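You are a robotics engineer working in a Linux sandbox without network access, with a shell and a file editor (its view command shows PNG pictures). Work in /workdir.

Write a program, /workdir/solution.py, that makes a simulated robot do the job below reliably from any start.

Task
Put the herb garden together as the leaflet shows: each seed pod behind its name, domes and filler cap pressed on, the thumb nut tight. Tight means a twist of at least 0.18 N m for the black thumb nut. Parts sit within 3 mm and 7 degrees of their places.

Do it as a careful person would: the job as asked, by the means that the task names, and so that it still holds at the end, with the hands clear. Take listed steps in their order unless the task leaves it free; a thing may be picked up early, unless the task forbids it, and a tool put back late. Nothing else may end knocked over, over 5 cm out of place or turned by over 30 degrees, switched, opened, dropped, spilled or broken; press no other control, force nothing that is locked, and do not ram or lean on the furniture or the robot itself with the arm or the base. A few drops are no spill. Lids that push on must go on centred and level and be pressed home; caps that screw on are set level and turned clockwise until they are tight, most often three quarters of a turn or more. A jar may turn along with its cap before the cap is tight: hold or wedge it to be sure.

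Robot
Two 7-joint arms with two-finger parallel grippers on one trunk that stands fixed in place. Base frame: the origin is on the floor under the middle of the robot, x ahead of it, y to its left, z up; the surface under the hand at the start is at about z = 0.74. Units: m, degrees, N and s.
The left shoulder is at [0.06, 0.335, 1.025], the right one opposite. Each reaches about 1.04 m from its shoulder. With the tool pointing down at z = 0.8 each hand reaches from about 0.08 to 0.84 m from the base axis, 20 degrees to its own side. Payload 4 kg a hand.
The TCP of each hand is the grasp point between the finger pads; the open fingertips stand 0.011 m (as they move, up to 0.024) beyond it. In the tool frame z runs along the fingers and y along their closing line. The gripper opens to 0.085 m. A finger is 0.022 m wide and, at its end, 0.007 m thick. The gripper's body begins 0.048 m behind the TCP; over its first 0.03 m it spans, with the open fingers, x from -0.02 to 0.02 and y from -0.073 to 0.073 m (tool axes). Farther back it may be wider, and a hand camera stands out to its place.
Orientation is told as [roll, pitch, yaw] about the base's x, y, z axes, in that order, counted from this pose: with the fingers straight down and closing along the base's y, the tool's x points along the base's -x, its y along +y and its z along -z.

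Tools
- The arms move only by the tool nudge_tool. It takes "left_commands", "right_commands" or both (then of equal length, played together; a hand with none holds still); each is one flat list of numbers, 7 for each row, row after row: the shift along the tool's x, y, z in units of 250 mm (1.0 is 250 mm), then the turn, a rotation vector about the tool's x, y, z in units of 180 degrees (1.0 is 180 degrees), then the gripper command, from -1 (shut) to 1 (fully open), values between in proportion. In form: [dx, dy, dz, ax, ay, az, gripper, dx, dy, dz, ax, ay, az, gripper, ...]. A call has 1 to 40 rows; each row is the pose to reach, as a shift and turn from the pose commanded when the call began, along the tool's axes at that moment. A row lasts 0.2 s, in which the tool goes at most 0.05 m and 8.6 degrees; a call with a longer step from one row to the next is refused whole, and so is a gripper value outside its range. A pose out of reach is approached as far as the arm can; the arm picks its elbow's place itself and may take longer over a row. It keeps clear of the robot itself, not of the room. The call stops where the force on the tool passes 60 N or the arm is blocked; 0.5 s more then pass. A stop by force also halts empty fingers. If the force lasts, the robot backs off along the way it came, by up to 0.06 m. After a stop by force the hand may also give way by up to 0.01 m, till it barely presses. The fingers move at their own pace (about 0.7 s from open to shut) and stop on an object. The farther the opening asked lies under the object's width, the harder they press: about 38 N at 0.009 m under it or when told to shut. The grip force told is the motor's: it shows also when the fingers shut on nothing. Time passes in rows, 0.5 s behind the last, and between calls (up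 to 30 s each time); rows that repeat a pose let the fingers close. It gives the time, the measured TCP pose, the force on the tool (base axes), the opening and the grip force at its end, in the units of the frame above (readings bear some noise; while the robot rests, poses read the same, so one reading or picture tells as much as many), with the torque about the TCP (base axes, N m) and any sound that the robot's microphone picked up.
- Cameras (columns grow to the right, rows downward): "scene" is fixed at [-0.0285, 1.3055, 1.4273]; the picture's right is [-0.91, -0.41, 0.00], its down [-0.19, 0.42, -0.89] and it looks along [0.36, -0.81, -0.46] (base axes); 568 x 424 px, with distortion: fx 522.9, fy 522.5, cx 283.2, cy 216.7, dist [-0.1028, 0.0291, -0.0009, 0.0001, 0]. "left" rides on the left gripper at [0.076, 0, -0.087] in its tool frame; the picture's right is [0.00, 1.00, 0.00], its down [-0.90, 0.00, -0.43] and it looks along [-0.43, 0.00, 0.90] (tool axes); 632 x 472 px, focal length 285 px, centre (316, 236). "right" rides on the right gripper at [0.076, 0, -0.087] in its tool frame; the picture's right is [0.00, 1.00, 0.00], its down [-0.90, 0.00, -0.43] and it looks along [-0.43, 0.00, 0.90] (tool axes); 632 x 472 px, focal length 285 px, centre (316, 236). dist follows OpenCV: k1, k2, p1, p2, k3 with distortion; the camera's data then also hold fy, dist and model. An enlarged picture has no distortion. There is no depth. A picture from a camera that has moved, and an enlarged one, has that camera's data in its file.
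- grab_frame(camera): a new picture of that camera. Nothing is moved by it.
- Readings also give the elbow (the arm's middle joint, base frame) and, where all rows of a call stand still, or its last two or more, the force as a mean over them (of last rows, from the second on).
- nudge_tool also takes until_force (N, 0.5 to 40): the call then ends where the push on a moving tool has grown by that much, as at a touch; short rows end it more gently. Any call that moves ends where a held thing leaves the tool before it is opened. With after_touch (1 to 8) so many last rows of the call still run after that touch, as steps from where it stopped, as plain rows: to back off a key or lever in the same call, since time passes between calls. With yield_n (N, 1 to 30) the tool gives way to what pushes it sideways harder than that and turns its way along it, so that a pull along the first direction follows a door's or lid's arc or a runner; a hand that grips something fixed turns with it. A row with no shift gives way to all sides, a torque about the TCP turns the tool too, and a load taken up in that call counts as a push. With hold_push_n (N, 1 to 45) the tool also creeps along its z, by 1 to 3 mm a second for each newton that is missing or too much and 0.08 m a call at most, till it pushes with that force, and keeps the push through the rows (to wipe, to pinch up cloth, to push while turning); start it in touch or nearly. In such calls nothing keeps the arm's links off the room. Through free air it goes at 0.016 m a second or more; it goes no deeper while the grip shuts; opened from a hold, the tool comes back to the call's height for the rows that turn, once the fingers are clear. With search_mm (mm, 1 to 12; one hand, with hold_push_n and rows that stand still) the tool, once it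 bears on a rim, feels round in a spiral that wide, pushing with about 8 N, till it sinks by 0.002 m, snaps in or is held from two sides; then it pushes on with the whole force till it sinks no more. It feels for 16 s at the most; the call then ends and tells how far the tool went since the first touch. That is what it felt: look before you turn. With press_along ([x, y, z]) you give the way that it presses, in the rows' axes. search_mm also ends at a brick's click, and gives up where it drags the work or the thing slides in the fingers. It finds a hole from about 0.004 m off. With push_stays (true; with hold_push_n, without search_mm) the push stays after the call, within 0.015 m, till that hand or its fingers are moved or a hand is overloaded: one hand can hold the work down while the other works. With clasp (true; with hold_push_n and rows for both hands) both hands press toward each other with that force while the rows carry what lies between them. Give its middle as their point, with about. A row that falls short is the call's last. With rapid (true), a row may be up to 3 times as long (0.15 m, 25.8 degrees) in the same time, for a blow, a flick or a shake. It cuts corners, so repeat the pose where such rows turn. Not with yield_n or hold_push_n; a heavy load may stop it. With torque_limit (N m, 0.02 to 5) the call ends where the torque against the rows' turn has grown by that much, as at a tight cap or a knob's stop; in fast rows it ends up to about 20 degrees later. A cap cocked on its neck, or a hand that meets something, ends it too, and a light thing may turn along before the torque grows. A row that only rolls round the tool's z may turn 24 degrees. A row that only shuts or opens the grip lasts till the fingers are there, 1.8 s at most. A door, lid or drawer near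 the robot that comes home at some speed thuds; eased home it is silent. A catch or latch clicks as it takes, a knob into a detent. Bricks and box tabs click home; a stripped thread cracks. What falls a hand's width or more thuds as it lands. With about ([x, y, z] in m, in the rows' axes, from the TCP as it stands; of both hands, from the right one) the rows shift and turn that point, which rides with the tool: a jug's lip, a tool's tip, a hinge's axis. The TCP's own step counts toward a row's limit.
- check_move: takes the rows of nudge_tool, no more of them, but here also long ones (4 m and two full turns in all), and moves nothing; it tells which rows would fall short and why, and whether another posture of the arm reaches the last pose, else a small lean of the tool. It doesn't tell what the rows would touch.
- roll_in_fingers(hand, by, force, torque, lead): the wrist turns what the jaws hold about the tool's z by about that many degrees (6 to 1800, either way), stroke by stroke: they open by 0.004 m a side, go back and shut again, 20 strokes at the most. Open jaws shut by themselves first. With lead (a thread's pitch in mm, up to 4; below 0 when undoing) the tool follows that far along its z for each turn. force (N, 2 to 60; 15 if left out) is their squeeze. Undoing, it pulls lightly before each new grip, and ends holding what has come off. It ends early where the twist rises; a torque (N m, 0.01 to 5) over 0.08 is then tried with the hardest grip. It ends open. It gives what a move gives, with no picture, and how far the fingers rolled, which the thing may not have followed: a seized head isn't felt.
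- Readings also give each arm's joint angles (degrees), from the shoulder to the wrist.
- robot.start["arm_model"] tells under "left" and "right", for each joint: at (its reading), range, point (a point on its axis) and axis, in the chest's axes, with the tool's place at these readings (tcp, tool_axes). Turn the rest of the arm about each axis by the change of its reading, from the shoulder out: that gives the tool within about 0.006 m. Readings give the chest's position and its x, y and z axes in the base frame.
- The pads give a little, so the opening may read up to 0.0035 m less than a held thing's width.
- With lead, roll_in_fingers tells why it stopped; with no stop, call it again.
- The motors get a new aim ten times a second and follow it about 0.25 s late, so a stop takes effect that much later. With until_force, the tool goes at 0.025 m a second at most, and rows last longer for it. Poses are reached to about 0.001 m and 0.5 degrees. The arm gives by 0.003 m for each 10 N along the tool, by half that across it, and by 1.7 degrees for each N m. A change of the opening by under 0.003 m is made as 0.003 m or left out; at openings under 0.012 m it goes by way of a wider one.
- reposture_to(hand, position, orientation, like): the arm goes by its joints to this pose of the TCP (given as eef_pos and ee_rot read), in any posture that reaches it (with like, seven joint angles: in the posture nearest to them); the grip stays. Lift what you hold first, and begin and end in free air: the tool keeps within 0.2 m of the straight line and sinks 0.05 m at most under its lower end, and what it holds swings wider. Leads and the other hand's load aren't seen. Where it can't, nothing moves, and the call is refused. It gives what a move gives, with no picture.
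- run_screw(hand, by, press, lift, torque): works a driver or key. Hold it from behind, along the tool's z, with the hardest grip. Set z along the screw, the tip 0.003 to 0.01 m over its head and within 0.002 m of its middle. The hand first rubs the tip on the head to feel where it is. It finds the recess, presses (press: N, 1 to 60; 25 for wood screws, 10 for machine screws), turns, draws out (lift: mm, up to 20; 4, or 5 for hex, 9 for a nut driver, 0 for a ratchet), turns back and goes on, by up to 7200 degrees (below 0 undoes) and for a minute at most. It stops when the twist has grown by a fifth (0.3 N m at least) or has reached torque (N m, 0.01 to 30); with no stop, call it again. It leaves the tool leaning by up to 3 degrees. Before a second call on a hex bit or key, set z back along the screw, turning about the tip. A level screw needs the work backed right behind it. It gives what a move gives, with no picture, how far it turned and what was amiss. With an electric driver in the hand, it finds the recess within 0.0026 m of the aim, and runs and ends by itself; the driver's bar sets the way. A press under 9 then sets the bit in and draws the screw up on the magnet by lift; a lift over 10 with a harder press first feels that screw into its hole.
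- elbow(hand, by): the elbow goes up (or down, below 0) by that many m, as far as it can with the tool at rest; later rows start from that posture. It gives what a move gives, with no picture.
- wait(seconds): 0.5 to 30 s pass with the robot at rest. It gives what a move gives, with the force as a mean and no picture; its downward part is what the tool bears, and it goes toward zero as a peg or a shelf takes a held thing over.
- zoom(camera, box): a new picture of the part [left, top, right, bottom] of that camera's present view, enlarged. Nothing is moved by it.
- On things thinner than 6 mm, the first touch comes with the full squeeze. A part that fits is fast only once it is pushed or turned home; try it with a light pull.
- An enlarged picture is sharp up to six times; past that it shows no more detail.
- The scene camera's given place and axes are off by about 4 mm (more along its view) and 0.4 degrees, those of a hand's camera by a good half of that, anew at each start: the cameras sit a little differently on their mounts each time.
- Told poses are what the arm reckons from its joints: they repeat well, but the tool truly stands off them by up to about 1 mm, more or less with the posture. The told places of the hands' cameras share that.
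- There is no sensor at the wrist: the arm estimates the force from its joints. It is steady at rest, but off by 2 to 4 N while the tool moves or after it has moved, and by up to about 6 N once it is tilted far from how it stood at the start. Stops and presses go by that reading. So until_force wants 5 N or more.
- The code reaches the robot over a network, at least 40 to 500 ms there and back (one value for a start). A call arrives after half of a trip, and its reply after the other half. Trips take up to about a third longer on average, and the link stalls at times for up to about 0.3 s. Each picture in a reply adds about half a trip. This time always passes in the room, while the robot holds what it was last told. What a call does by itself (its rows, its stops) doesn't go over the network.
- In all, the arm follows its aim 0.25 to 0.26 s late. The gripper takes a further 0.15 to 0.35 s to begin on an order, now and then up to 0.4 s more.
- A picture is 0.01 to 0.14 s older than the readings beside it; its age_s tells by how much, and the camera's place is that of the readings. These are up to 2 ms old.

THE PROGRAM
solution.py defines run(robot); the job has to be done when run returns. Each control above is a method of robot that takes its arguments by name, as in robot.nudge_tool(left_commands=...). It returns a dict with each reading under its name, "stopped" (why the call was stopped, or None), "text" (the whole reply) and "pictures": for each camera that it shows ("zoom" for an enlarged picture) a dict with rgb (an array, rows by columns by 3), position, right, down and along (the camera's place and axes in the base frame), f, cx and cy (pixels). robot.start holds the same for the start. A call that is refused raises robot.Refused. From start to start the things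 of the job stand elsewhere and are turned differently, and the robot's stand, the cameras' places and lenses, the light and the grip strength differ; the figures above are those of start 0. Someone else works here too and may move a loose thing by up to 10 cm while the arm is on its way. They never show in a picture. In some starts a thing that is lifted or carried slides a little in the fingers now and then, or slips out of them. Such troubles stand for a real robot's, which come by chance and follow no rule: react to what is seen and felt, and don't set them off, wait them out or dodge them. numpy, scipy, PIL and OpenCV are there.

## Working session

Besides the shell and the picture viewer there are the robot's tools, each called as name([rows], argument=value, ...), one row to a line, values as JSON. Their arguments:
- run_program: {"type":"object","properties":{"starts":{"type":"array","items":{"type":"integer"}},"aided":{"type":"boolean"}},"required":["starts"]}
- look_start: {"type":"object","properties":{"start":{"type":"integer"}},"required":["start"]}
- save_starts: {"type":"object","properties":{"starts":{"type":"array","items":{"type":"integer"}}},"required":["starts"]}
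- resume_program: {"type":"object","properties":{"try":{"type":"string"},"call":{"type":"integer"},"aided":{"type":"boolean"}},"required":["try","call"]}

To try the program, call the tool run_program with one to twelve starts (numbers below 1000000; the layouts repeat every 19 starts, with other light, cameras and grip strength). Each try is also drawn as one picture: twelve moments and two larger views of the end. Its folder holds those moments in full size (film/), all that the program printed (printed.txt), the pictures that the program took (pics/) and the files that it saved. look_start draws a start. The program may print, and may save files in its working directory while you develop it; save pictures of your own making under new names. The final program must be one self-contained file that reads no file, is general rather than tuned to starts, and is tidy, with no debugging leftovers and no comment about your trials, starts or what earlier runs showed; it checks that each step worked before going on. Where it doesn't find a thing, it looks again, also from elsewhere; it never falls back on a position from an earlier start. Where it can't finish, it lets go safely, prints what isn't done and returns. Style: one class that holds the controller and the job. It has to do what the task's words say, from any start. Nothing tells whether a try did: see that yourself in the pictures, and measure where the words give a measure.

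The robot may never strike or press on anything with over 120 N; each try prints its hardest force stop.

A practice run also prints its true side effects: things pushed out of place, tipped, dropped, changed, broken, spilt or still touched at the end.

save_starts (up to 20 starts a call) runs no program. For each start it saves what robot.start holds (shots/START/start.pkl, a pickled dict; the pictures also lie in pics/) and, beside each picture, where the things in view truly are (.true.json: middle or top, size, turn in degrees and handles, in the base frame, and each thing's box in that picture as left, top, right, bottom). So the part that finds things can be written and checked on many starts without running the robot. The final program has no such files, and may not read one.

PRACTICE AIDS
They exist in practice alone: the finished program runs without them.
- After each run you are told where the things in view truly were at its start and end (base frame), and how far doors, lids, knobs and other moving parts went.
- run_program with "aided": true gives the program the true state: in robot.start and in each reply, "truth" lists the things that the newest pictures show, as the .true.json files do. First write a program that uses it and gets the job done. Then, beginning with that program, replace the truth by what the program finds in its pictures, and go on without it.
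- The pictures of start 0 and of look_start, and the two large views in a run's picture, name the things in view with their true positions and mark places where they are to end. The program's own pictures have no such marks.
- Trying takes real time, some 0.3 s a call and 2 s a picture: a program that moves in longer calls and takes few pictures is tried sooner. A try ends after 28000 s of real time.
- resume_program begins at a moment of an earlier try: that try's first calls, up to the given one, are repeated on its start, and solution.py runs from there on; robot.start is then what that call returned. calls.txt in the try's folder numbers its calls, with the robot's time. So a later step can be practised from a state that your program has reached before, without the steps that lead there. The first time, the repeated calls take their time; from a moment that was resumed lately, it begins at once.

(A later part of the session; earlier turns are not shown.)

```bash
cd /workdir && cat src/d_move.py
```

```text
    # ---------------------------------------------------------------- the arms

    def call(self, control, **arguments):
        try:
            reply = getattr(self.robot, control)(**arguments)
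        except self.robot.Refused as refusal:
            raise self.Setback(f'{control} was refused: {refusal}') from refusal
        self.state = {**self.state, **reply}
        self.snaps += 'heard: snap' in reply['text']
        return reply

    def tool_pose(self, *coordinates, **angles):
        """A pose of the tool; with no roll and pitch its fingers point straight down."""
        return self.frame(*coordinates, **angles) @ DOWN

    def tool(self, hand):
        return self.tool_pose(*1000 * np.array(self.state[hand + '_eef_pos']), *self.state[hand + '_ee_rot'])

    def gap(self, hand):
        return 1000 * self.state[hand + '_finger_gap']

    @staticmethod
    def fingertip(gap):
        """How far the fingertips stand beyond the TCP at this opening."""
        return np.sqrt(57.15 ** 2 - (gap / 2 - 4.9) ** 2) - 32.3

    def hand_boxes(self, gap):
        """Boxes (low and high corner, tool frame) round fingers and palm, then camera and wrist."""
        half, tip = gap / 2, self.fingertip(gap)
        finger = np.array([
            [(-11, half, tip - 38), (11, half + 7.5, tip)],
            [(-11, half, tip - 45), (11, half + 14, tip - 7)],
            [(-19.5, half, tip - 62), (19.5, half + 20, tip - 40)],
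            [(-14, half, tip - 62), (14, half + 32, tip - 45)],
            [(-19.5, half / 2 + 4, -92), (19.5, 58 + gap / 6, tip - 62)]])
        rest = [[(-20, -42, -100), (20, 42, -48)], [(65, -14, -115), (97, 14, -78)],
                [(-55, -20, -120), (70, 20, -80)], [(-44, -44, -330), (44, 44, -98)],
                [(35, -46, -162), (80, 46, -138)]]
        return np.vstack([finger, np.sort(finger * (1, -1, 1), axis=1), rest])

    @staticmethod
    def wrist(hand, pose):
        return pose[:3, 3] - WRIST_TO_TCP * pose[:3, 2] - SHOULDERS[hand]

    def swing(self, hand, pose):
        """The hand's turn about the vertical, from 0 to 360 between the stops of its last joint."""
        return (self.heading(-pose[:3, 0]) - self.heading(self.wrist(hand, pose))) % 360

    def strain(self, hand, pose):
        """How awkward a pose is for an arm: 0 when easy, infinite when out of reach."""
        wrist = self.wrist(hand, pose)
        span = np.linalg.norm(wrist)
        if not NEAREST < span < FARTHEST:
            return np.inf
        rise = np.arcsin(wrist[2] / span) - np.arccos(
            (span ** 2 + FOREARM ** 2 - UPPER_ARM ** 2) / (2 * span * FOREARM))
        outward = wrist[:2] / np.linalg.norm(wrist[:2])
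        forearm = np.r_[np.cos(rise) * outward, np.sin(rise)] @ pose[:3, :3]
        bend = np.degrees(np.arccos(forearm[2]))
        from_stop = min(180 - abs(self.heading(forearm)), 180 - abs(self.swing(hand, pose) - 180))
        if not 15 < bend < 108 or from_stop < 15 or (pose[:2, :2] @ forearm[:2]) @ outward < 0:
            return np.inf
        return max(0, span - 690) / 20 + max(0, 50 - from_stop) / 15 + max(0, 30 - bend) / 10

    def within_reach(self, hand, pose):
        """The pose, drawn toward the shoulder or pushed away from it as far as the arm needs."""
        wrist = self.wrist(hand, pose)
        flat = np.linalg.norm(wrist[:2])
        near, far = np.sqrt(np.maximum(np.array([NEAREST, FARTHEST]) ** 2 - wrist[2] ** 2, 0))
        return self.shifted(pose, *wrist[:2] * (np.clip(flat, near, far) / flat - 1))

    def line(self, hand, start, goal, step=40.):
        """Poses from start to goal, a row apart, turning the way that the last joint allows."""
        ends = np.array([np.r_[pose[:3, 3], Rotation.from_matrix((pose @ DOWN)[:3, :3]).as_euler('xyz', degrees=True)]
                         for pose in (start, goal)])
        turn = (ends[1, 5] - ends[0, 5] + 180) % 360 - 180
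        if abs(turn) > 5 or np.linalg.norm(ends[1, :2] - ends[0, :2]) > 100:
            joint = self.state[hand + '_joint angles'][6] * np.sign(-SHOULDERS[hand][1]) + 180
            swing = joint + (self.swing(hand, start) - joint + 180) % 360 - 180
            turn = (self.swing(hand, goal) + self.heading(self.wrist(hand, goal))
                    - swing - self.heading(self.wrist(hand, start)))
        way = np.r_[ends[1, :5] - ends[0, :5], turn]
        count = int(max(np.linalg.norm(way[:3]) / step, np.linalg.norm(way[3:]) / 7.5)) + 1
        return [self.tool_pose(*ends[0] + way * (row + 1) / count) for row in range(count)]

    def nudge(self, hand, rows, **options):
        """Runs rows of (shift, rotation vector, opening); tells why the call stopped, if it did."""
        numbers = [float(number) for shift, turn, opening in rows
                   for number in (*np.divide(shift, 250), *np.divide(turn, 180), 2 * opening / WIDEST - 1)]
        stop = self.call('nudge_tool', **{hand + '_commands': numbers}, **options)['stopped']
        self.opening[hand] = rows[-1][2]
        hold = self.held[hand]
        if hold and (self.gap(hand) < hold.gap - 1.8 or 'held thing left' in (stop or '')):
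            self.held[hand] = None
            self.forget(hold.part)
            raise self.Setback(f'the {hold.part.kind} slipped out of the fingers')
        return stop

    def follow(self, hand, poses, opening=None, **options):
        """Takes the tool through these poses, in as few calls as their rows allow."""
        opening = self.opening[hand] if opening is None else opening
        origin, poses = self.tool(hand), list(poses)
        while poses:
            rows, last, back = [], np.zeros(6), np.linalg.inv(origin)
            while poses and len(rows) < 38 and np.linalg.norm(last[3:]) < 150:
                origin = poses.pop(0)
                step = back @ origin
                row = np.r_[step[:3, 3], Rotation.from_matrix(step[:3, :3]).as_rotvec(degrees=True)]
                count = int(max(np.linalg.norm(row[:3] - last[:3]) / 49, np.linalg.norm(row[3:] - last[3:]) / 8.5)) + 1
                rows += [(between[:3], between[3:], opening) for between in np.linspace(last, row, count + 1)[1:]]
                last = row
            stop = self.nudge(hand, rows, **options)
            if stop and not options and 'held thing left' not in stop:
                raise self.Setback(f'the {hand} hand was stopped: {stop}')
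            if stop:
                return stop
        return None

    def move(self, hand, goal, step=30.):
        """Goes straight to a pose. After a push the arm's aim lies deep, so that may take a second go."""
        for _ in range(3):
            path = [self.within_reach(hand, pose) for pose in self.line(hand, self.tool(hand), goal, step)]
            self.follow(hand, path)
            if np.linalg.norm((path[-1] - self.tool(hand))[:3, 3]) < 4:
                return
        raise self.Setback(f'the {hand} arm fell short of its goal')

    def rise(self, hand, height):
        """Goes straight up, by this much at least, till the hand and its load are clear."""
        self.move(hand, self.above(hand, self.shifted(self.tool(hand), z=height), self.gap(hand)))

    def grip(self, hand, opening):
        self.nudge(hand, [((0, 0, 0), (0, 0, 0), max(opening, 0))])

    def lower(self, hand, goal, force=6):
        """Goes over the goal and down to it, till a touch; tells how far above it the tool ends."""
        above = self.shifted(goal, z=self.tool(hand)[2, 3] - goal[2, 3])
        path = self.line(hand, self.tool(hand), above, 4) + self.line(hand, above, goal, 5)
        self.follow(hand, path, until_force=force)
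        return self.tool(hand)[2, 3] - goal[2, 3]

    def push(self, hand, force, rows=8, **options):
        """Presses straight down with this force."""
        down = [float(value) for value in -self.tool(hand)[2, :3]]
        self.nudge(hand, [((0, 0, 0), (0, 0, 0), self.opening[hand])] * rows,
                   hold_push_n=force, press_along=down, **options)

    # ---------------------------------------------------------------- keeping clear

    def obstacles(self, *left_out):
        """Points on the surfaces of all known things but these and what the hands hold."""
        left_out = [*left_out, *(hold.part for hold in self.held.values() if hold)]
        return np.vstack([np.zeros((1, 3))] + [
            self.apply(part.pose, body.skin) for part in self.parts for body in self.shapes[part.kind]
            if body.on is None and not any(part is other for other in left_out)])

    @staticmethod
    def bottom(pose, boxes):
        return pose[2, 3] + np.minimum(*(boxes * pose[2, :3]).transpose(1, 0, 2)).sum(axis=1).min()

    def room(self, cloud, pose, boxes, below=30.):
        """The least distance from boxes at a pose to the points, but for those well below them."""
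        near = cloud[(cloud[:, 2] > self.bottom(pose, boxes) - below)
                     & (abs(cloud[:, :2] - pose[:2, 3]).max(axis=1) < 260)]
        local = np.float32((near - pose[:3, 3]) @ pose[:3, :3])[:, None]
        outside = np.maximum(np.maximum(np.float32(boxes[:, 0]) - local, local - np.float32(boxes[:, 1])), 0)
        return np.sqrt((outside ** 2).sum(axis=2).min(initial=900))

    def is_free(self, hand, pose, cloud, gap):
        """Whether hand and load pass here, well clear of what is known and over all small things."""
        bodies = [(pose, self.hand_boxes(gap))]
        hold = self.held[hand]
        if hold:
            bodies.append((pose @ hold.pose, np.array([[body.corners.min(axis=0), body.corners.max(axis=0)]
                                                       for body in self.shapes[hold.part.kind]])))
        return all(self.bottom(*body) > TABLE + 85 and self.room(cloud, *body) > 16 for body in bodies)

    def above(self, hand, pose, gap):
        """The lowest free pose over this one."""
        cloud = self.obstacles()
        for height in range(0, 400, 8):
            raised = self.within_reach(hand, self.shifted(pose, z=height))
            if self.is_free(hand, raised, cloud, gap):
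                return raised
        raise self.Setback('there is no room over the work')

    def travel(self, hand, goal, opening=None):
        """Goes up as far as needed, across and down to the goal, with the other hand out of the way."""
        other = HANDS[hand == 'left']
        if self.working == other:
            self.park(other)
        self.working = hand
        start, cloud = self.tool(hand), self.obstacles()
        gap = max(self.gap(hand), opening or 0)
        for height in np.arange(min(start[2, 3], goal[2, 3]), TABLE + 480, 15):
            first, second = (self.shifted(pose, z=max(0, height - pose[2, 3])) for pose in (start, goal))
            across = [self.within_reach(hand, pose) for pose in (first, *self.line(hand, first, second))]
            if all(self.is_free(hand, pose, cloud, gap) for pose in across):
                break
        else:
            raise self.Setback('there is no free way')
        if first[2, 3] > start[2, 3]:
            up = [self.within_reach(hand, pose) for pose in self.line(hand, start, first, 30)]
            if opening is not None and opening > self.opening[hand]:
                self.follow(hand, up)
                across = across[1:]
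            else:
                across = up + across
        else:
            across = across[1:]
        if second[2, 3] > goal[2, 3]:
            across += [self.within_reach(hand, pose) for pose in (second, *self.line(hand, second, goal, 25))]
        self.follow(hand, across, opening)
        error = np.linalg.inv(across[-1]) @ self.tool(hand)
        if np.linalg.norm(error[:3, 3]) > 12 or np.trace(error[:3, :3]) < 2.99:
            raise self.Setback(f'the {hand} arm fell short of its goal')

    def park(self, hand):
        side = np.sign(SHOULDERS[hand][1])
        spot = np.array([400, 520 * side, TABLE + 330])
        swing = np.clip(self.swing(hand, self.tool(hand)), 90, 270)
        self.travel(hand, self.tool_pose(*spot, yaw=self.heading(spot - SHOULDERS[hand]) + swing))
        self.working = None
```

```bash
cd /workdir && cat src/e_job.py
```

```text
    # ---------------------------------------------------------------- planning

    def grasp(self, part, turn, lean):
        """The tool's pose that holds a part, with the jaws at this turn and leaning about their line."""
        grip = GRIPS[part.kind]
        angle = np.radians(lean)
        bite = (grip.pinch[2] - grip.tip - 11 * abs(np.sin(angle))) / np.cos(angle)
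        return (part.pose @ self.tool_pose(*grip.pinch, 0, lean, turn)
                @ self.frame(z=bite - self.fingertip(grip.width)))

    def awkwardness(self, hand, pose, climb):
        return self.strain(hand, pose) + self.strain(hand, self.shifted(pose, z=climb))

    def crowding(self, cloud, pose, gaps, least=3.5):
        room = min(self.room(cloud, pose, self.hand_boxes(gap), .5) for gap in gaps)
        return np.inf if room < least else 30 / room - 1

    def plan_put(self, hand, part, hold, place, swing):
        """The cost and turn of the best way to set a held part into a place."""
        if place.kind == 'nut' and place.base and hold[2, 2] > -.995:
            return np.inf, None
        width, cloud = GRIPS[part.kind].width, self.obstacles(part)
        options = []
        for turn in place.turns:
            pose = self.seat(place, turn) @ np.linalg.inv(hold)
            aim = 300 if place.kind == 'nut' and place.base else swing
            options.append((self.awkwardness(hand, pose, place.entry + 15)
                            + abs(self.swing(hand, pose) - aim) / 90, turn, pose))
        best = np.inf, None
        for cost, turn, pose in sorted(options, key=lambda option: option[0]):
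            if cost < best[0]:
                cost += self.crowding(cloud, pose, (width, width + RELEASE), 1 if self.held[hand] else 3.5)
                best = min(best, (cost, turn), key=lambda option: option[0])
        return best

    def plan_pick(self, part, place, hands=HANDS):
        """The best hand, turn, lean and opening to take a part with for a place, or None."""
        grip, cloud = GRIPS[part.kind], self.obstacles(part)
        options = []
        for hand, turn, lean in product(hands, grip.turns, LEANS):
            pose = self.grasp(part, turn, lean)
            cost = (self.awkwardness(hand, pose, 50) + abs(lean) / 5 + (hand != self.working)
                    + abs(self.swing(hand, pose) - self.swing(hand, self.tool(hand))) / 120
                    + 8 * (part.kind == 'hood' and turn != grip.turns[0]))
            options.append(Record(hand=hand, turn=turn, lean=lean, pose=pose, cost=cost, place=place))
        best, hopeless = Record(cost=np.inf), set()
        for option in sorted(options, key=lambda option: option.cost):
            if option.cost >= best.cost:
                break
            family = option.hand, option.lean, part.kind in ROUND or option.turn
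            if family in hopeless:
                continue
            crowding, option.opening = min(
                (self.crowding(cloud, option.pose, (grip.width, grip.width + spare)) + extra, grip.width + spare)
                for spare, extra in ((16, 0), (9, 2)))
            option.cost += crowding
            if option.cost < best.cost:
                cost, _ = self.plan_put(option.hand, part, np.linalg.inv(option.pose) @ part.pose, place,
                                        self.swing(option.hand, option.pose))
                if cost == np.inf:
                    hopeless.add(family)
                option.cost += cost
                best = min(best, option, key=lambda option: option.cost)
        return best if best.cost < np.inf else None

    def seat(self, place, turn):
        base = place.base.pose if place.base else np.eye(4)
        if place.kind == 'nut' and place.base:
            return self.frame(*self.apply(base, place.pose[:3, 3]), yaw=turn)
        return base @ place.pose @ self.frame(yaw=turn)

    def resting_place(self, part):
        """A free spot on the mat that both hands reach, to put a part down or change the grip on it."""
        if part.kind == 'post':
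            return Record(kind='post', base=None, pose=self.shifted(self.part('holder').pose, z=HOLDER_FLOOR),
                          entry=HOLDER_TOP - HOLDER_FLOOR, turns=GRIPS['post'].turns)
        cloud = self.obstacles(part)[:, :2]
        yaw = 0 if part.kind in ROUND else self.heading(part.pose[:3, 0])
        foot = self.apply(self.frame(yaw=yaw), np.vstack([body.skin for body in self.shapes[part.kind]]))[::5, :2]
        spots = np.array([spot for spot in product(range(280, 700, 20), range(-500, 501, 20))
                          if cv2.pointPolygonTest(self.mat, spot, True) > 50], float)
        free = KDTree(cloud).query(spots[:, None] + foot, distance_upper_bound=70)[0].min(axis=1)
        far = np.max([np.linalg.norm(spots - shoulder[:2], axis=1) for shoulder in SHOULDERS.values()], axis=0)
        worth = np.minimum(free, 70) + 50 * np.minimum(free - 15, 0) - np.maximum(far - 660, 0) / 2
        spot = spots[np.argmax(worth - abs(spots[:, 0] - 480) / 20)]
        return Record(kind=part.kind, base=None, pose=self.frame(*spot, TABLE, yaw=yaw), entry=20,
                      turns=ANY_TURN if part.kind in ROUND else (0,))

    # ---------------------------------------------------------------- handling

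    def approach(self, part, place):
        """Brings a hand's open fingers just over a part; returns the plan for it, or None if it has moved."""
        plan = self.plan_pick(part, place) or self.plan_pick(part, self.resting_place(part))
        if plan is None:
            raise self.Setback(f'no hand can get at the {part.kind}')
        hand = plan.hand
        lookout = self.shifted(plan.pose, z=45) @ self.frame(-50 * (part.kind == 'post'))
        self.travel(hand, self.above(hand, lookout, plan.opening), plan.opening)
        for allowed in (6, 3):
            before = part.pose
            view = self.look(hand, *((self.apply(before, (0, 0, SHOULDER)), 70) if part.kind == 'post' else ()))
            if not self.locate(part, view):
                self.relocate(part, view)
                return None
            if np.linalg.norm(part.pose[:3, 3] - before[:3, 3]) > allowed:
                return None
            if allowed == 6:
                plan.pose = self.grasp(part, plan.turn, plan.lean)
                top = max(self.apply(part.pose, body.corners)[:, 2].max() for body in self.shapes[part.kind])
                low = self.bottom(plan.pose, self.hand_boxes(plan.opening))
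                self.descend(hand, self.shifted(plan.pose, z=top + 8 - low))
        return plan

    def pick(self, part, place):
        """Takes a part for a place. Returns the hand and the place it can bring the part to."""
        plan = next(filter(None, (self.approach(part, place) for _ in range(5))), None)
        if plan is None:
            raise self.Setback(f'the {part.kind} could not be measured')
        hand, grip = plan.hand, GRIPS[part.kind]
        if self.lower(hand, plan.pose) > 2.5 and self.lower(hand, plan.pose) > 2.5:
            raise self.Setback(f'the fingers met something on their way round the {part.kind}')
        self.grip(hand, grip.width - grip.squeeze)
        if not -4 < self.gap(hand) - grip.width < 2.5 or self.state[hand + '_grip_force'] < 5:
            self.grip(hand, plan.opening)
            raise self.Setback(f'the fingers did not get hold of the {part.kind}')
        hold = np.linalg.inv(self.tool(hand)) @ part.pose
        hold[1, 3] -= self.apply(hold, grip.pinch)[1]
        self.held[hand] = Record(part=part, pose=hold, gap=self.gap(hand))
        return hand, plan.place

    def descend(self, hand, goal):
        """Goes across at the present height, then down to the goal."""
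        start = self.tool(hand)
        corner = self.within_reach(hand, self.shifted(goal, z=max(0, start[2, 3] - goal[2, 3])))
        path = self.line(hand, start, corner, 25)
        if np.linalg.norm(corner[:2, 3] - start[:2, 3]) > 10:
            path.append(corner)
        self.follow(hand, path + [self.within_reach(hand, pose) for pose in self.line(hand, corner, goal, 18)])

    def aim(self, hand, place):
        """Measures the held part and its place from close by; returns the tool's pose that seats it."""
        hold = self.held[hand]
        for _ in range(3):
            cost, turn = self.plan_put(hand, hold.part, hold.pose, place, self.swing(hand, self.tool(hand)))
            if turn is None:
                raise self.Setback(f'the {place.kind} cannot be brought to its place as it is held')
            planned = self.seat(place, turn) @ np.linalg.inv(hold.pose)
            aside, height = {'deck': (45, 150), 'hood': (45, 10), 'nut': (70, 10)}.get(place.kind, (50, 10))
            lookout = self.shifted(planned, z=place.entry + height) @ self.frame(-aside)
            self.travel(hand, self.above(hand, lookout, self.gap(hand)))
            view = self.look(hand)
            self.locate_held(hand, view)
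            if place.kind in ('hood', 'nut') and place.base:
                view = self.look(hand, self.apply(self.part('post').pose, (0, 0, SHOULDER + HUB_TOP)), 70)
            if place.base:
                self.locate_base(place.base, view)
            goal = self.seat(place, turn) @ np.linalg.inv(hold.pose)
            if np.linalg.norm(goal[:3, 3] - planned[:3, 3]) < 10:
                break
        return goal

    def insert(self, hand, place):
        """Brings the held part into its place, feeling for the way if it catches on a rim."""
        for _ in range(3):
            goal = self.aim(hand, place)
            self.travel(hand, self.shifted(goal, z=place.entry + 16))
            self.move(hand, self.shifted(goal, z=place.entry + 7))
            leeway = max(min(place.entry / 2, 4), place.entry / 4) + 2
            goal = self.shifted(goal, z=-2)
            if self.lower(hand, goal) < leeway:
                return
            self.push(hand, 10, 2, search_mm=4)
            if self.lower(hand, self.shifted(self.tool(hand), z=goal[2, 3] - self.tool(hand)[2, 3])) < leeway:
                return
        raise self.Setback(f'the {place.kind} did not go into its place')

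    def release(self, hand, place):
        """Opens the fingers round the held part, which now stands at this place."""
        hold, self.held[hand] = self.held[hand], None
        pose = self.tool(hand) @ hold.pose
        hold.part.pose = self.frame(*pose[:2, 3], place.pose[2, 3], yaw=self.heading(pose[:3, 0]))
        if place.base:
            hold.part.place, place.part = place, hold.part
            self.settle()
        self.grip(hand, GRIPS[place.kind].width + RELEASE)

    def reach_over(self, hand, point, opening):
        """Brings the fingertips, pointing down and at this opening, over a point; returns the pose that touches it."""
        yaw = self.heading(-self.tool(hand)[:3, 0])
        touch = self.tool_pose(*point + (0, 0, self.fingertip(opening)), yaw=yaw)
        over = self.shifted(touch, z=20)
        if np.linalg.norm((touch - self.tool(hand))[:2, 3]) < 25:
            self.move(hand, self.shifted(self.tool(hand), z=(over - self.tool(hand))[2, 3]))
        else:
            self.travel(hand, self.above(hand, over, max(opening, self.gap(hand))))
        self.grip(hand, opening)
        self.descend(hand, self.shifted(touch, z=10))
        return touch

    def press_home(self, place):
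        """Presses on top of a part with the shut fingers till it snaps in."""
        hand, part = place.hand, place.part
        top = max(body.corners[:, 2].max() for body in self.shapes[part.kind])
        for _ in range(3):
            touch = self.reach_over(hand, self.apply(part.pose, (0, 0, top)), 0)
            if self.lower(hand, self.shifted(touch, z=-4)) < 14:
                self.push(hand, 45, 12)
            if self.snaps > place.snaps:
                return
            self.inspect(hand, part)
        print(f'The {part.kind} was pressed and is seen in its place, but no snap was heard.')

    def draw_near(self, hand):
        """Slides the trough, by the handle of the deck in it, to where the hands reach all its places."""
        trough = self.part('trough')
        needs = [('right', (*hole, 170)) for hole in PLANT_HOLES]
        needs += [('left', (*FILLER_HOLE, 170)), ('left', (*DIPSTICK_HOLE, 190)), ('left', (0, SOCKET_Y, 260))]
        cloud = self.obstacles(trough)
        boxes = np.array([[body.corners.min(axis=0), body.corners.max(axis=0)] for body in self.shapes['trough']])

        def shortfall(shift):
            """How far places lie beyond both hands, and beyond the hand on their parts' side."""
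            both = usual = 0
            for side, spot in needs:
                pose = self.tool_pose(*self.apply(trough.pose, spot) + (*shift, 0))
                excess = {arm: np.linalg.norm(self.wrist(arm, pose)) - FARTHEST for arm in HANDS}
                both, usual = max(both, min(excess.values()) + 25), max(usual, excess[side] + 15)
            return 20 * both + 3 * usual

        def room(shift):
            return self.room(cloud, self.shifted(trough.pose, *shift), boxes)

        shifts = np.array(list(product(range(0, -280, -10), range(-180, 181, 10))), float)
        costs = [shortfall(shift) + np.linalg.norm(shift) for shift in shifts]
        least, best = min(room((0, 0)) - 1, 12), (np.inf, None)
        for cost, shift in sorted(zip(costs, shifts), key=lambda option: option[0]):
            if cost < best[0] and room(shift) > least:
                cost += 4 * max(0, least + 13 - room(shift))
                if cost < best[0] and all(room(shift * share) > least for share in np.linspace(0, 1, 8)):
                    best = cost, shift
        if best[1].any():
            trough.pose = self.shifted(trough.pose, *best[1])
            self.move(hand, self.shifted(self.tool(hand), *best[1]), 10)

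    def turn(self, hand, angle, opening, sink=0., step=24., **options):
        count = int(np.ceil(abs(angle) / step))
        rows = [((0, 0, sink * share), (0, 0, angle * share), opening) for share in np.arange(1, count + 1) / count]
        return self.nudge(hand, rows, **options)

    def resists(self, hand):
        """Twists the nut on with the hardest grip and tells if it took a tight nut's twist.

        The arm's own reckoning of the torque drifts, so the twist is what drops away as the fingers open.
        """
        width = GRIPS['nut'].width
        self.grip(hand, width - 12)
        self.turn(hand, 20, width - 12, step=4)
        torque = self.state[hand + '_wrist_torque'][2]
        self.grip(hand, width + 12)
        return torque - self.state[hand + '_wrist_torque'][2] > TIGHT

    def tighten(self, place):
        """Runs the nut down the stud, with a grip so light that it slips when the nut seats, then tightens it."""
        hand, width = place.hand, GRIPS['nut'].width
        light, wide = width - 4, width + 12
        grip_point = self.apply(place.part.pose, (0, 0, 3.5))
        height = grip_point[2] + self.fingertip(width)
        if np.linalg.norm((self.tool(hand)[:3, 3] - grip_point)[:2]) > 25:
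            touch = self.reach_over(hand, grip_point + (0, 0, 20), wide)
            self.lower(hand, self.shifted(touch, z=height + 3 - touch[2, 3]))
        for stroke in range(14):
            self.grip(hand, wide)
            sink = min(self.tool(hand)[2, 3] - height, 2)
            self.turn(hand, self.swing(hand, self.tool(hand)) - 330, wide, sink)
            self.grip(hand, light)
            if abs(self.gap(hand) - width) > 2:
                self.forget(place.part)
                raise self.Setback('the nut came off the stud')
            self.turn(hand, 260, light)
            if stroke > 4 and self.resists(hand) and self.resists(hand):
                return
        raise self.Setback('the nut did not get tight')

    def straighten(self, hood):
        """Turns the hood back in line with the trough, as the nut drags it round by its play."""
        plan, grip = self.plan_pick(hood, hood.place), GRIPS['hood']
        if plan is None:
            raise self.Setback('no hand can get at the hood')
        hand = plan.hand
        for attempt in range(3):
            self.travel(hand, self.above(hand, self.shifted(plan.pose, z=90), plan.opening), plan.opening)
            pose, askew = self.locate_hood(hood, self.look(hand))
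            self.spy(hand) #DEV
            if abs(askew) < (1.7, 1.7, 3.5)[attempt]:
                return
            goal = self.grasp(Record(kind='hood', pose=pose), plan.turn, plan.lean)
            self.descend(hand, self.shifted(goal, z=25))
            if self.lower(hand, goal) > 2.5:
                raise self.Setback('the fingers met something on their way round the hood')
            self.grip(hand, grip.width - grip.squeeze)
            axis = self.frame(*self.apply(pose, (0, HUB_Y, 0)))
            turns = np.linspace(0, -askew - np.sign(askew) * (POST_TWIST + attempt), 6)[1:]
            self.follow(hand, [axis @ self.frame(yaw=turn) @ np.linalg.inv(axis) @ self.tool(hand) for turn in turns])
            self.grip(hand, plan.opening)
        raise self.Setback('the hood stays askew')

    def bring(self, place):
        """Fetches a part and sets it into its place, by way of the table if one grip won't do."""
        for _ in range(3):
            loose = [part for part in self.parts if part.kind == place.kind and not part.place]
            if not loose:
                raise self.Setback(f'no {place.kind} was found')
            hand, goal = self.pick(min(loose, key=lambda part: part.pose[0, 3]), place)
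            place.hand, place.snaps = hand, self.snaps
            self.insert(hand, goal)
            if goal is place:
                break
            self.release(hand, goal)
        else:
            raise self.Setback(f'no hand can bring the {place.kind} to its place')
        if place.kind == 'deck':
            self.draw_near(hand)
        elif place.kind in SNAP_ON and self.snaps == place.snaps:
            self.push(hand, 22)
        elif place.kind == 'nut':
            self.turn(hand, self.swing(hand, self.tool(hand)) - 45, self.opening[hand], step=20, hold_push_n=5)
            place.pose = self.frame(0, HUB_Y, HUB_TOP)
        self.release(hand, place)

    def install(self, place):
        """Does one step of the leaflet, or what is left of it."""
        place.base = self.part(place.on)
        if not place.part:
            self.bring(place)
        if place.kind in SNAP_ON and self.snaps == place.snaps:
            self.press_home(place)
        elif place.kind == 'nut':
            self.tighten(place)
        self.inspect(place.hand, place.part)
        if place.kind == 'nut':
            self.straighten(place.base)

    def inspect(self, hand, part):
        """Makes sure that a part sits in its place, with a look from the side if one from above leaves doubt."""
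        top = max(self.apply(part.pose, body.corners)[:, 2].max() for body in self.shapes[part.kind])
        if np.linalg.norm((self.tool(hand) - part.pose)[:2, 3]) < 60:
            self.rise(hand, 45)
            if self.is_seated(part, self.look(hand)):
                return
        for swing, height in ((180, 70), (90, 110), (270, 110)):
            spot = np.r_[part.pose[:2, 3], top + height]
            pose = self.tool_pose(*spot, yaw=self.heading(spot - SHOULDERS[hand]) + swing) @ self.frame(-30)
            self.travel(hand, self.above(hand, pose, WIDEST), WIDEST)
            if self.is_seated(part, self.look(hand)):
                return
        self.forget(part)
        raise self.Setback(f'the {part.kind} is not seen in its place')

    # ---------------------------------------------------------------- the job

    def read_labels(self, views):
        """The herb that each plant hole is labelled with."""
        deck, votes = self.part('deck'), np.zeros((len(PLANT_HOLES), len(HERBS)))
        for (row, (x, _)), view in product(enumerate(PLANT_HOLES), views):
            spots = [(x + dx, LABEL_Y + dy, DECK_TOP) for dx, dy in product(range(-22, 23, 4), (-5, 0, 5))]
            classes = self.classes_at(view, self.project(view, self.apply(deck.pose, spots)))
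            votes[row] += [np.count_nonzero(classes & colour) for colour in HERBS.values()]
        return [list(HERBS)[column] for column in linear_sum_assignment(-votes)[1]]

    def places(self, herbs):
        """The leaflet's steps, in its order. `entry` is how deep a part goes in once it meets its place."""
        def place(kind, base, x, y, z, entry, turns=ANY_TURN):
            return Record(kind=kind, on=base, base=None, part=None, pose=self.frame(x, y, z), entry=entry, turns=turns)

        return [
            place('deck', 'trough', 0, 0, DECK_FOOT, 8, (0,)),
            *[place('basket', 'deck', *hole, DECK_TOP - 40, 40) for hole in PLANT_HOLES],
            *[place(herb, 'deck', *hole, DECK_TOP - 24, 40) for herb, hole in zip(herbs, PLANT_HOLES)],
            *[place('dome', 'deck', *hole, DECK_TOP + 9, 7) for hole in PLANT_HOLES],
            place('cap', 'deck', *FILLER_HOLE, DECK_TOP - 8, 8),
            place('dipstick', 'deck', *DIPSTICK_HOLE, DECK_TOP - 50.5, 50),
            place('post', 'trough', 0, SOCKET_Y, POST_FOOT, RIM - POST_FOOT, (0, 90, 180, 270)),
            place('hood', 'post', 0, -HUB_Y, SHOULDER, STUD_TOP - SHOULDER, (0,)),
            place('nut', 'hood', 0, HUB_Y, HUB_TOP + 6, 5)]

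    def let_go(self):
        """Sets down what the working hand holds and lifts the hand clear."""
        hand = self.working
        if hand and self.held[hand]:
            place = self.resting_place(self.held[hand].part)
            self.insert(hand, place)
            self.release(hand, place)
        if hand:
            self.grip(hand, min(self.gap(hand) + RELEASE, WIDEST))
            self.rise(hand, 30)

    def recover(self):
        """Frees the hand after a setback and takes stock anew of all that is not yet in its place."""
        self.let_go()
        views = self.overview('right', SURVEY_SPOTS) + self.overview('left', SURVEY_SPOTS)
        trough = self.part('trough')
        result = self.fit(self.shapes['trough'], trough.pose, views, (6, 6, 0, 0, 0, 2))
        pose = result.pose if result.match > .6 else self.find('trough', views, self.mat)
        self.scores = result.match #DEV
        if pose is not None:
            trough.pose = pose
            self.settle()
        self.parts = [part for part in self.parts if part.place or part is trough]
        self.complete(views, KIT)

    def persist(self, task, remedy):
        """Runs a task, and again after the remedy whenever it meets with a setback."""
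        for attempt in range(1, ATTEMPTS + 1):
            try:
                if attempt > 1:
                    remedy()
                return task()
            except self.Setback as setback:
                if attempt == ATTEMPTS:
                    raise
                print(f'Trying again, as {setback}.')

    def run(self):
        done = 0
        self.steps = self.places(HERBS)
        try:
            self.steps = self.places(self.read_labels(self.persist(self.survey, lambda: None)))
            for place in self.steps:
                self.persist(lambda: self.install(place), self.recover)
                done += 1
        except self.Setback as setback:
            print(f'Giving up, as {setback}. Not done:', ', '.join(place.kind for place in self.steps[done:]))
        else:
            print('The herb garden is put together.')
        try:
            self.persist(self.withdraw, lambda: None)
        except self.Setback as setback:
            print(f'The hands could not be cleared, as {setback}.')

    def withdraw(self):
        if self.working:
            if self.held[self.working]:
                self.let_go()
            self.park(self.working)


def run(robot):
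    HerbGarden(robot).run()
```

```bash
cd /workdir && cat src/z_dev.py src/x_run.py src/x_nut.py ed.py lg.sh dry.py tp.py t25.py; ls runs | tail -30
```

```text
import pickle, time, traceback
class Dev(HerbGarden):
    n=0
    def __init__(s,robot):
        s.logf=open('log.txt','w'); s.T0=time.time(); s.truths={}; s.tag=''; s.ncall=0
        super().__init__(robot)
    def log(s,*a): print(f"{s.state['t']:.0f} c{s.ncall}",*a,file=s.logf,flush=True)
    def call(s,control,**kw):
        s.ncall+=1
        try: r=super().call(control,**kw)
        except s.Setback as e: s.log('REFUSED',e); raise
        heard=[l for l in r['text'].split('\n') if l.startswith('heard')]
        if control=='nudge_tool':
            h='left' if 'left_commands' in kw else 'right'; o={k:v for k,v in kw.items() if 'commands' not in k and k!='press_along'}
            s.log('  .',h[0],len(kw[h+'_commands'])//7,o or '',(np.array(r[h+'_eef_pos'])*1000).round(1).tolist(),r[h+'_ee_rot'],'F',r[h+'_ft_force'],'Tz',r[h+'_wrist_torque'][2],'g',round(r[h+'_finger_gap']*1000,1),r[h+'_grip_force'],'q7',r[h+'_joint angles'][6],(r['stopped'] or '')[:110],heard or '')
        return r
    def make_view(s,hand,picture):
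        v=super().make_view(hand,picture); v.n=s.n
        d=dict(picture); d['jpg']=cv2.imencode('.png',d.pop('rgb'))[1]
        hold=s.held[hand]
        pickle.dump(dict(hand=hand,picture=d,state={k:x for k,x in s.state.items() if k not in('pictures','arm_model')},mount=s.mount,tag=s.tag,mat=dict(s.mat_colour),
            parts=[(p.kind,p.pose,bool(p.place)) for p in s.parts],hold=hold and (hold.part.kind,hold.pose)),open(f'v{s.n:03d}.pkl','wb'))
        s.log('view',s.n,hand,s.tag); s.n+=1
        return v
    def spy(s,hand):
        T={t['name'].split()[-1]:t for t in s.state.get('truth',[])}
        s.log('SPY',*[f"{k}{[round(x*1000) for x in T[k]['centre']]} y{T[k]['yaw']} t{T[k]['tilt']}" for k in('trough','post','hood','nut') if k in T])
def ps(p): return np.r_[p[:3,3],Rotation.from_matrix(p[:3,:3]).as_euler('xyz',degrees=True)].round(1).tolist()
def wrap(name,show=lambda s,a,r:''):
    f=getattr(HerbGarden,name)
    def w(s,*a,**k):
        old,s.tag=s.tag,name; t=time.time()
        try: r=f(s,*a,**k)
        except Exception as e: s.log(name,'RAISED',repr(e)[:150]); raise
        finally: s.tag=old
        s.log(name,show(s,a,r),f'({time.time()-t:.0f}s)'); return r
    setattr(Dev,name,w)
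def tru(s,part):
    c=[t for t in s.state.get('truth',[]) if part.kind in t['name']]
    if not c: return ''
    top=np.vstack([b.corners for b in s.shapes[part.kind]]); mid=s.apply(part.pose,(top.max(0)+top.min(0))/2)
    t=min(c,key=lambda t:np.linalg.norm(np.array(t['centre'])*1000-mid))
    return f"err{(mid-np.array(t['centre'])*1000).round(1).tolist()} yaw{t['yaw']} tilt{t['tilt']}"
wrap('survey',lambda s,a,r:([(p.kind,ps(p.pose)) for p in s.parts],s.missing(),{h:ps(m) for h,m in s.mount.items()}))
wrap('plan_pick',lambda s,a,r:(a[0].kind,r and (r.hand,r.turn,r.lean,r.opening,round(float(r.cost),1))))
wrap('locate',lambda s,a,r:(a[0].kind,r,ps(a[0].pose),tru(s,a[0])))
wrap('relocate',lambda s,a,r:(a[0].kind,ps(a[0].pose),tru(s,a[0])))
wrap('locate_held',lambda s,a,r:(ps(s.held[a[0]].pose),tru(s,s.held[a[0]].part)))
wrap('locate_base',lambda s,a,r:(a[0].kind,s.scores,ps(a[0].pose),tru(s,a[0])))
wrap('is_seated',lambda s,a,r:(a[0].kind,bool(r),s.scores.tolist(),tru(s,a[0])))
wrap('locate_hood',lambda s,a,r:(round(float(r[1]),1),s.scores.tolist()))
wrap('resists',lambda s,a,r:r)
wrap('recover',lambda s,a,r:s.missing())
wrap('install',lambda s,a,r:a[0].kind+' ================')
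for n in('inspect','pick','aim','insert','draw_near','tighten','press_home','straighten'): wrap(n)
def run(robot):
    g=Dev(robot)
    try: g.run()
    except Exception:
        g.log(traceback.format_exc()); print(traceback.format_exc()[-150:])
class Nut(Dev):
    def places(s,h): return [p for p in Dev.places(s,h) if p.kind in('deck','cap','post','hood','nut')]
    def resists(s,hand):
        s.spy(hand); r=Dev.resists(s,hand)
        if r: s.spy(hand)
        return r
    def withdraw(s):
        try:
            p=s.steps[-1]; h=p.hand; pt=s.apply(p.part.pose,(0,0,3.5))
            touch=s.reach_over(h,pt+(0,0,20),42); s.lower(h,s.shifted(touch,z=-18)); s.spy(h)
            s.grip(h,18)
            for i in range(8): s.turn(h,3,18,step=1.5); s.spy(h)
            s.grip(h,42); s.rise(h,40)
        except Exception as e: s.log('X',repr(e))
        Dev.withdraw(s)
def run(robot):
    g=Nut(robot)
    try: g.run()
    except Exception:
        g.log(traceback.format_exc()); print(traceback.format_exc()[-150:])
def sub(f,a,b,n=1):
    f='src/'+{'a':'a_head','b':'b_see','c':'c_find','d':'d_move','e':'e_job','z':'z_dev'}[f]+'.py'
    s=open(f).read(); assert s.count(a)==n,(f,a,s.count(a)); open(f,'w').write(s.replace(a,b))
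def meth(f,name,text):
    import re
    f='src/'+{'a':'a_head','b':'b_see','c':'c_find','d':'d_move','e':'e_job','z':'z_dev'}[f]+'.py'
    s=open(f).read(); i=s.index(f'    def {name}(')
    m=re.compile(r'\n(?=    def |    @|    # ---|\ndef |\Z)').search(s,i)
    j=m.end()
    if s[:i].endswith('    @staticmethod\n'): i-=len('    @staticmethod\n')
    open(f,'w').write(s[:i]+(text.strip('\n')+'\n\n' if text.strip() else '')+s[j:])
# lg.sh run start from to
awk -v a=$3 -v b=$4 '{c=substr($2,2)+0} c>=a&&c<=b' runs/$(printf %03d $1)_start$2/log.txt | sed 's/F \[\([^,]*\), \([^,]*\), \([^]]*\)\]/F \1 \2 \3/; s/stopped in row \([0-9]*\) ([a-z]* hand): /@\1 /; s/the force on the tool changed.*/TOUCH/; s/, / /g; s/ q7 [-0-9.]*//; s/ Tz [-0-9.]*//; s/until_force/uf/; s/ ([0-9]*s)$//' | tr -d "'[]{}" | grep -v 'c[0-9]* \(aim\|pick\|insert\) *$' | cut -d' ' -f2- | cut -c1-${5:-150}
from tp import *
import sys,traceback
class Fake:
    class Refused(Exception): pass
def dry(s):
    g=G(s%19); g.robot=Fake(); g.mount,g.parts,g.mat=pickle.load(open(f'v/survey{s}.pkl','rb')); g.state=dict(g.state)
    st=dict(t=0,calls=0,width=None); out=[]
    def call(control,**kw):
        h='left' if 'left_commands' in kw else 'right'; rows=np.reshape(kw[h+'_commands'],(-1,7))
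        d=np.diff(np.vstack([np.zeros(7),rows]),axis=0); assert len(rows)<=40 and np.linalg.norm(d[:,:3],axis=1).max()<=.2 and abs(rows[:,6]).max()<=1
        r=rows[-1]; M=np.eye(4); M[:3,3]=r[:3]*250; M[:3,:3]=Rotation.from_rotvec(r[3:6]*np.pi).as_matrix(); T=g.tool(h)@M
        g.state[h+'_eef_pos']=T[:3,3]/1000; g.state[h+'_ee_rot']=Rotation.from_matrix((T@DOWN)[:3,:3]).as_euler('xyz',degrees=True)
        gap=(r[6]+1)/2*85; g.state[h+'_finger_gap']=max(gap,st['width'] or 0)/1000; g.state[h+'_grip_force']=20; g.state[h+'_wrist_torque']=[0,0,.5*(gap<25)]; g.snaps+=kw.get('hold_push_n')==45
        g.state[h+'_joint angles']=[0]*6+[(g.swing(h,T)-180)*(-1 if h=='left' else 1)]
        st['t']+=len(rows)*.2+.7; st['calls']+=1
        return dict(stopped=None)
    g.call=call; g.look=lambda *a:None; g.locate=g.is_seated=lambda *a:True; g.straighten=lambda h:out.append(str(pp(h,h.place).lean)); g.complete=g.locate_held=g.locate_base=lambda *a:None
    g.survey=lambda:None; g.read_labels=lambda v:list(HERBS)
    pp=g.plan_pick
    def plan_pick(part,place,*a):
        r=pp(part,place,*a); st['width']=GRIPS[part.kind].width
        out.append(f"{part.kind[:4]}:{r.hand[0]}{r.lean or ''}{'' if place.base else '~'}({r.cost:.0f})" if r else part.kind+':none'); return r
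    g.plan_pick=plan_pick
    def rec(): raise SystemExit
    g.recover=rec
    t=time.time(); p0=g.part('trough').pose
    try: g.run()
    except SystemExit: pass
    print(s,f"{time.time()-t:.0f}s sim{st['t']:.0f} calls{st['calls']} drag{(g.part('trough').pose-p0)[:2,3]}",*out,flush=True)
for s in sys.argv[1:]: dry(int(s))
import pickle,numpy as np,cv2,time,types
from scipy.spatial.transform import Rotation
src=''.join(open('src/'+f).read() for f in('a_head.py','b_see.py','c_find.py','d_move.py','e_job.py'))
exec(src)
def G(s=3): return HerbGarden(types.SimpleNamespace(start=pickle.load(open(f'shots/{s}/start.pkl','rb'))))
def pv(g,f,hand='left',gap=.085):
    p=pickle.load(open(f,'rb'))
    Rc=np.c_[p['right'],p['down'],p['along']]; M=np.array([[0,1,0],[-.9025,0,-.4307],[-.4307,0,.9025]]).T
    R=Rc@M.T; t=np.array(p['position'])-R@[.076,0,-.087]
    g.state=dict(g.state); g.state[hand+'_eef_pos']=t; g.state[hand+'_ee_rot']=Rotation.from_matrix(R@np.diag([-1,1,-1.])).as_euler('xyz',degrees=True); g.state[hand+'_finger_gap']=gap
    v=g.make_view(hand,p); v.rgb=p['rgb']; return v
def draw(g,v,items,sc=1,im=None):
    im=cv2.resize(v.rgb[:,:,::-1],None,fx=sc,fy=sc,interpolation=cv2.INTER_CUBIC) if im is None else im
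    for shape,pose in items:
        P,N,C,B=g.outline(g.shapes[shape] if isinstance(shape,str) else shape,pose,v)
        px=g.project(v,P); ok=g.classes_at(v,px)&SEEN>0
        for (a,b),o in zip((px+.5)*sc-.5,ok):
            if abs(a)<5000 and abs(b)<5000: cv2.circle(im,(int(a*8),int(b*8)),7,(255,0,255) if o else (255,255,0),-1,cv2.LINE_AA,3)
    return im
def cls(v):
    im=np.zeros((*v.classes.shape,3),np.uint8)
    for c,col in((SEEN,(128,0,128)),(MAT,(60,110,60)),(PALE,(230,230,230)),(BLACK,(70,70,70)),(BROWN,(20,60,110)),(WOOD,(100,160,200)),(CLEAR,(255,220,150)),(BLUE,(255,0,0)),(PURPLE,(220,0,160)),(RED,(0,0,255)),(ORANGE,(0,130,255)),(YELLOW,(0,240,255)),(GREEN,(0,255,0))): im[v.classes&c>0]=col
    return im
def tile(ims,n,f='v/m1.png',sc=1):
    ims=[cv2.resize(i,None,fx=sc,fy=sc,interpolation=cv2.INTER_AREA) for i in ims]
    while len(ims)%n: ims.append(ims[0]*0)
    cv2.imwrite(f,np.vstack([np.hstack(ims[i:i+n]) for i in range(0,len(ims),n)]))
def ps(p): return np.r_[p[:3,3],Rotation.from_matrix(p[:3,:3]).as_euler('xyz',degrees=True)].round(2).tolist()
def resid(g,kind,pose,v,reach=2.5):
    shape=g.shapes[kind]; P,N,C,B=g.outline(shape,pose,v); ok=g.classes_at(v,g.project(v,P))&SEEN>0; B=B[ok]
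    e=g.edges(shape,pose,v,reach); sc=e.strength*np.exp(-.5*(e.offsets/1.2)**2); k=sc.argmax(1); i=np.arange(len(k)); o=e.offsets[i,k]; good=sc[i,k]>.05
    n=e.normals@pose[:3,:3]; out=[]
    for b in np.unique(B):
        m=good&(B==b)
        if m.sum()<8: continue
        A=np.c_[n[m,0],n[m,1],n[m,0]**2,n[m,1]**2]; x=np.linalg.solve(A.T@A+.05*np.eye(4),A.T@o[m]); out.append(f'{b}:{x.round(1).tolist()}')
    return ' '.join(out)
def load(run,s,n,g=None,mount=False):
    d=pickle.load(open(f'runs/{run:03d}_start{s}/v{n:03d}.pkl','rb'))
    p=dict(d['picture']); p['rgb']=cv2.imdecode(p.pop('jpg'),1)
    g.state={**g.state,**d['state']}
    if mount: g.mount=d['mount']; g.mat_colour=dict(d['mat'])
    v=g.make_view(d['hand'],p); v.rgb=p['rgb']; v.d=d; return v
from tp import *
import sys,glob
for f in sorted(glob.glob('runs/01[567]_*/log.txt')):
    run,s=int(f[5:8]),int(f.split('start')[1].split('/')[0]); L=[l.split() for l in open(f)]; g=G(s%19); out=[]
    for i,l in enumerate(L):
        if l[2:3]==['locate_base'] and l[3][2:6] in('post','hood') or l[2:3]==['locate'] and l[3][2:6]=='post' and not any('loc' in o for o in out):
            k=l[3][2:6]; v=load(run,s,int(L[i-1][3]),g,True); P=[p for q,p,pl in v.d['parts'] if q==k][0]
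            if v.d['hold']: v=g.without(v,[Record(kind=v.d['hold'][0],pose=v.tool@v.d['hold'][1])])
            sh,sl,pv,st=(('post head',(2,2,0,0,0,1.5),(0,0,0),2) if k=='post' else ('hub',(3,3,1,2,2,2),(0,HUB_Y,HUB_TOP),4))
            R=[g.fit(g.shapes[sh],Q,[v],sl,1.25*st,Q@g.frame(*pv)) for x in range(-8,9,st) for y in range(-8,9,st) for Q in [g.shifted(P,x,y)]]
            b=max(R,key=lambda r:r.sharp); pos=lambda r:g.apply(r.pose,pv)
            o=[r for r in R if np.linalg.norm(pos(r)-pos(b))>1.2]
            out.append(f"{l[2][:3] if l[2]=='locate' else k}:{b.sharp*100:.0f}/{max([r.sharp for r in o]+[0])*100:.0f} m{max([r.match for r in o]+[0])*100:.0f} d{np.linalg.norm(pos(b)-g.apply(P,pv)):.1f}")
    if out: print(run,s,*out,sep=' | ',flush=True)
014_start0
014_start9
015_start20
015_start21
015_start23
015_start25
015_start26
015_start27
015_start30
015_start32
015_start34
015_start35
015_start36
015_start37
016_start20
016_start30
016_start34
016_start37
017_start38
017_start39
017_start41
017_start43
017_start44
017_start47
017_start48
017_start50
017_start51
017_start53
017_start54
017_start56
```

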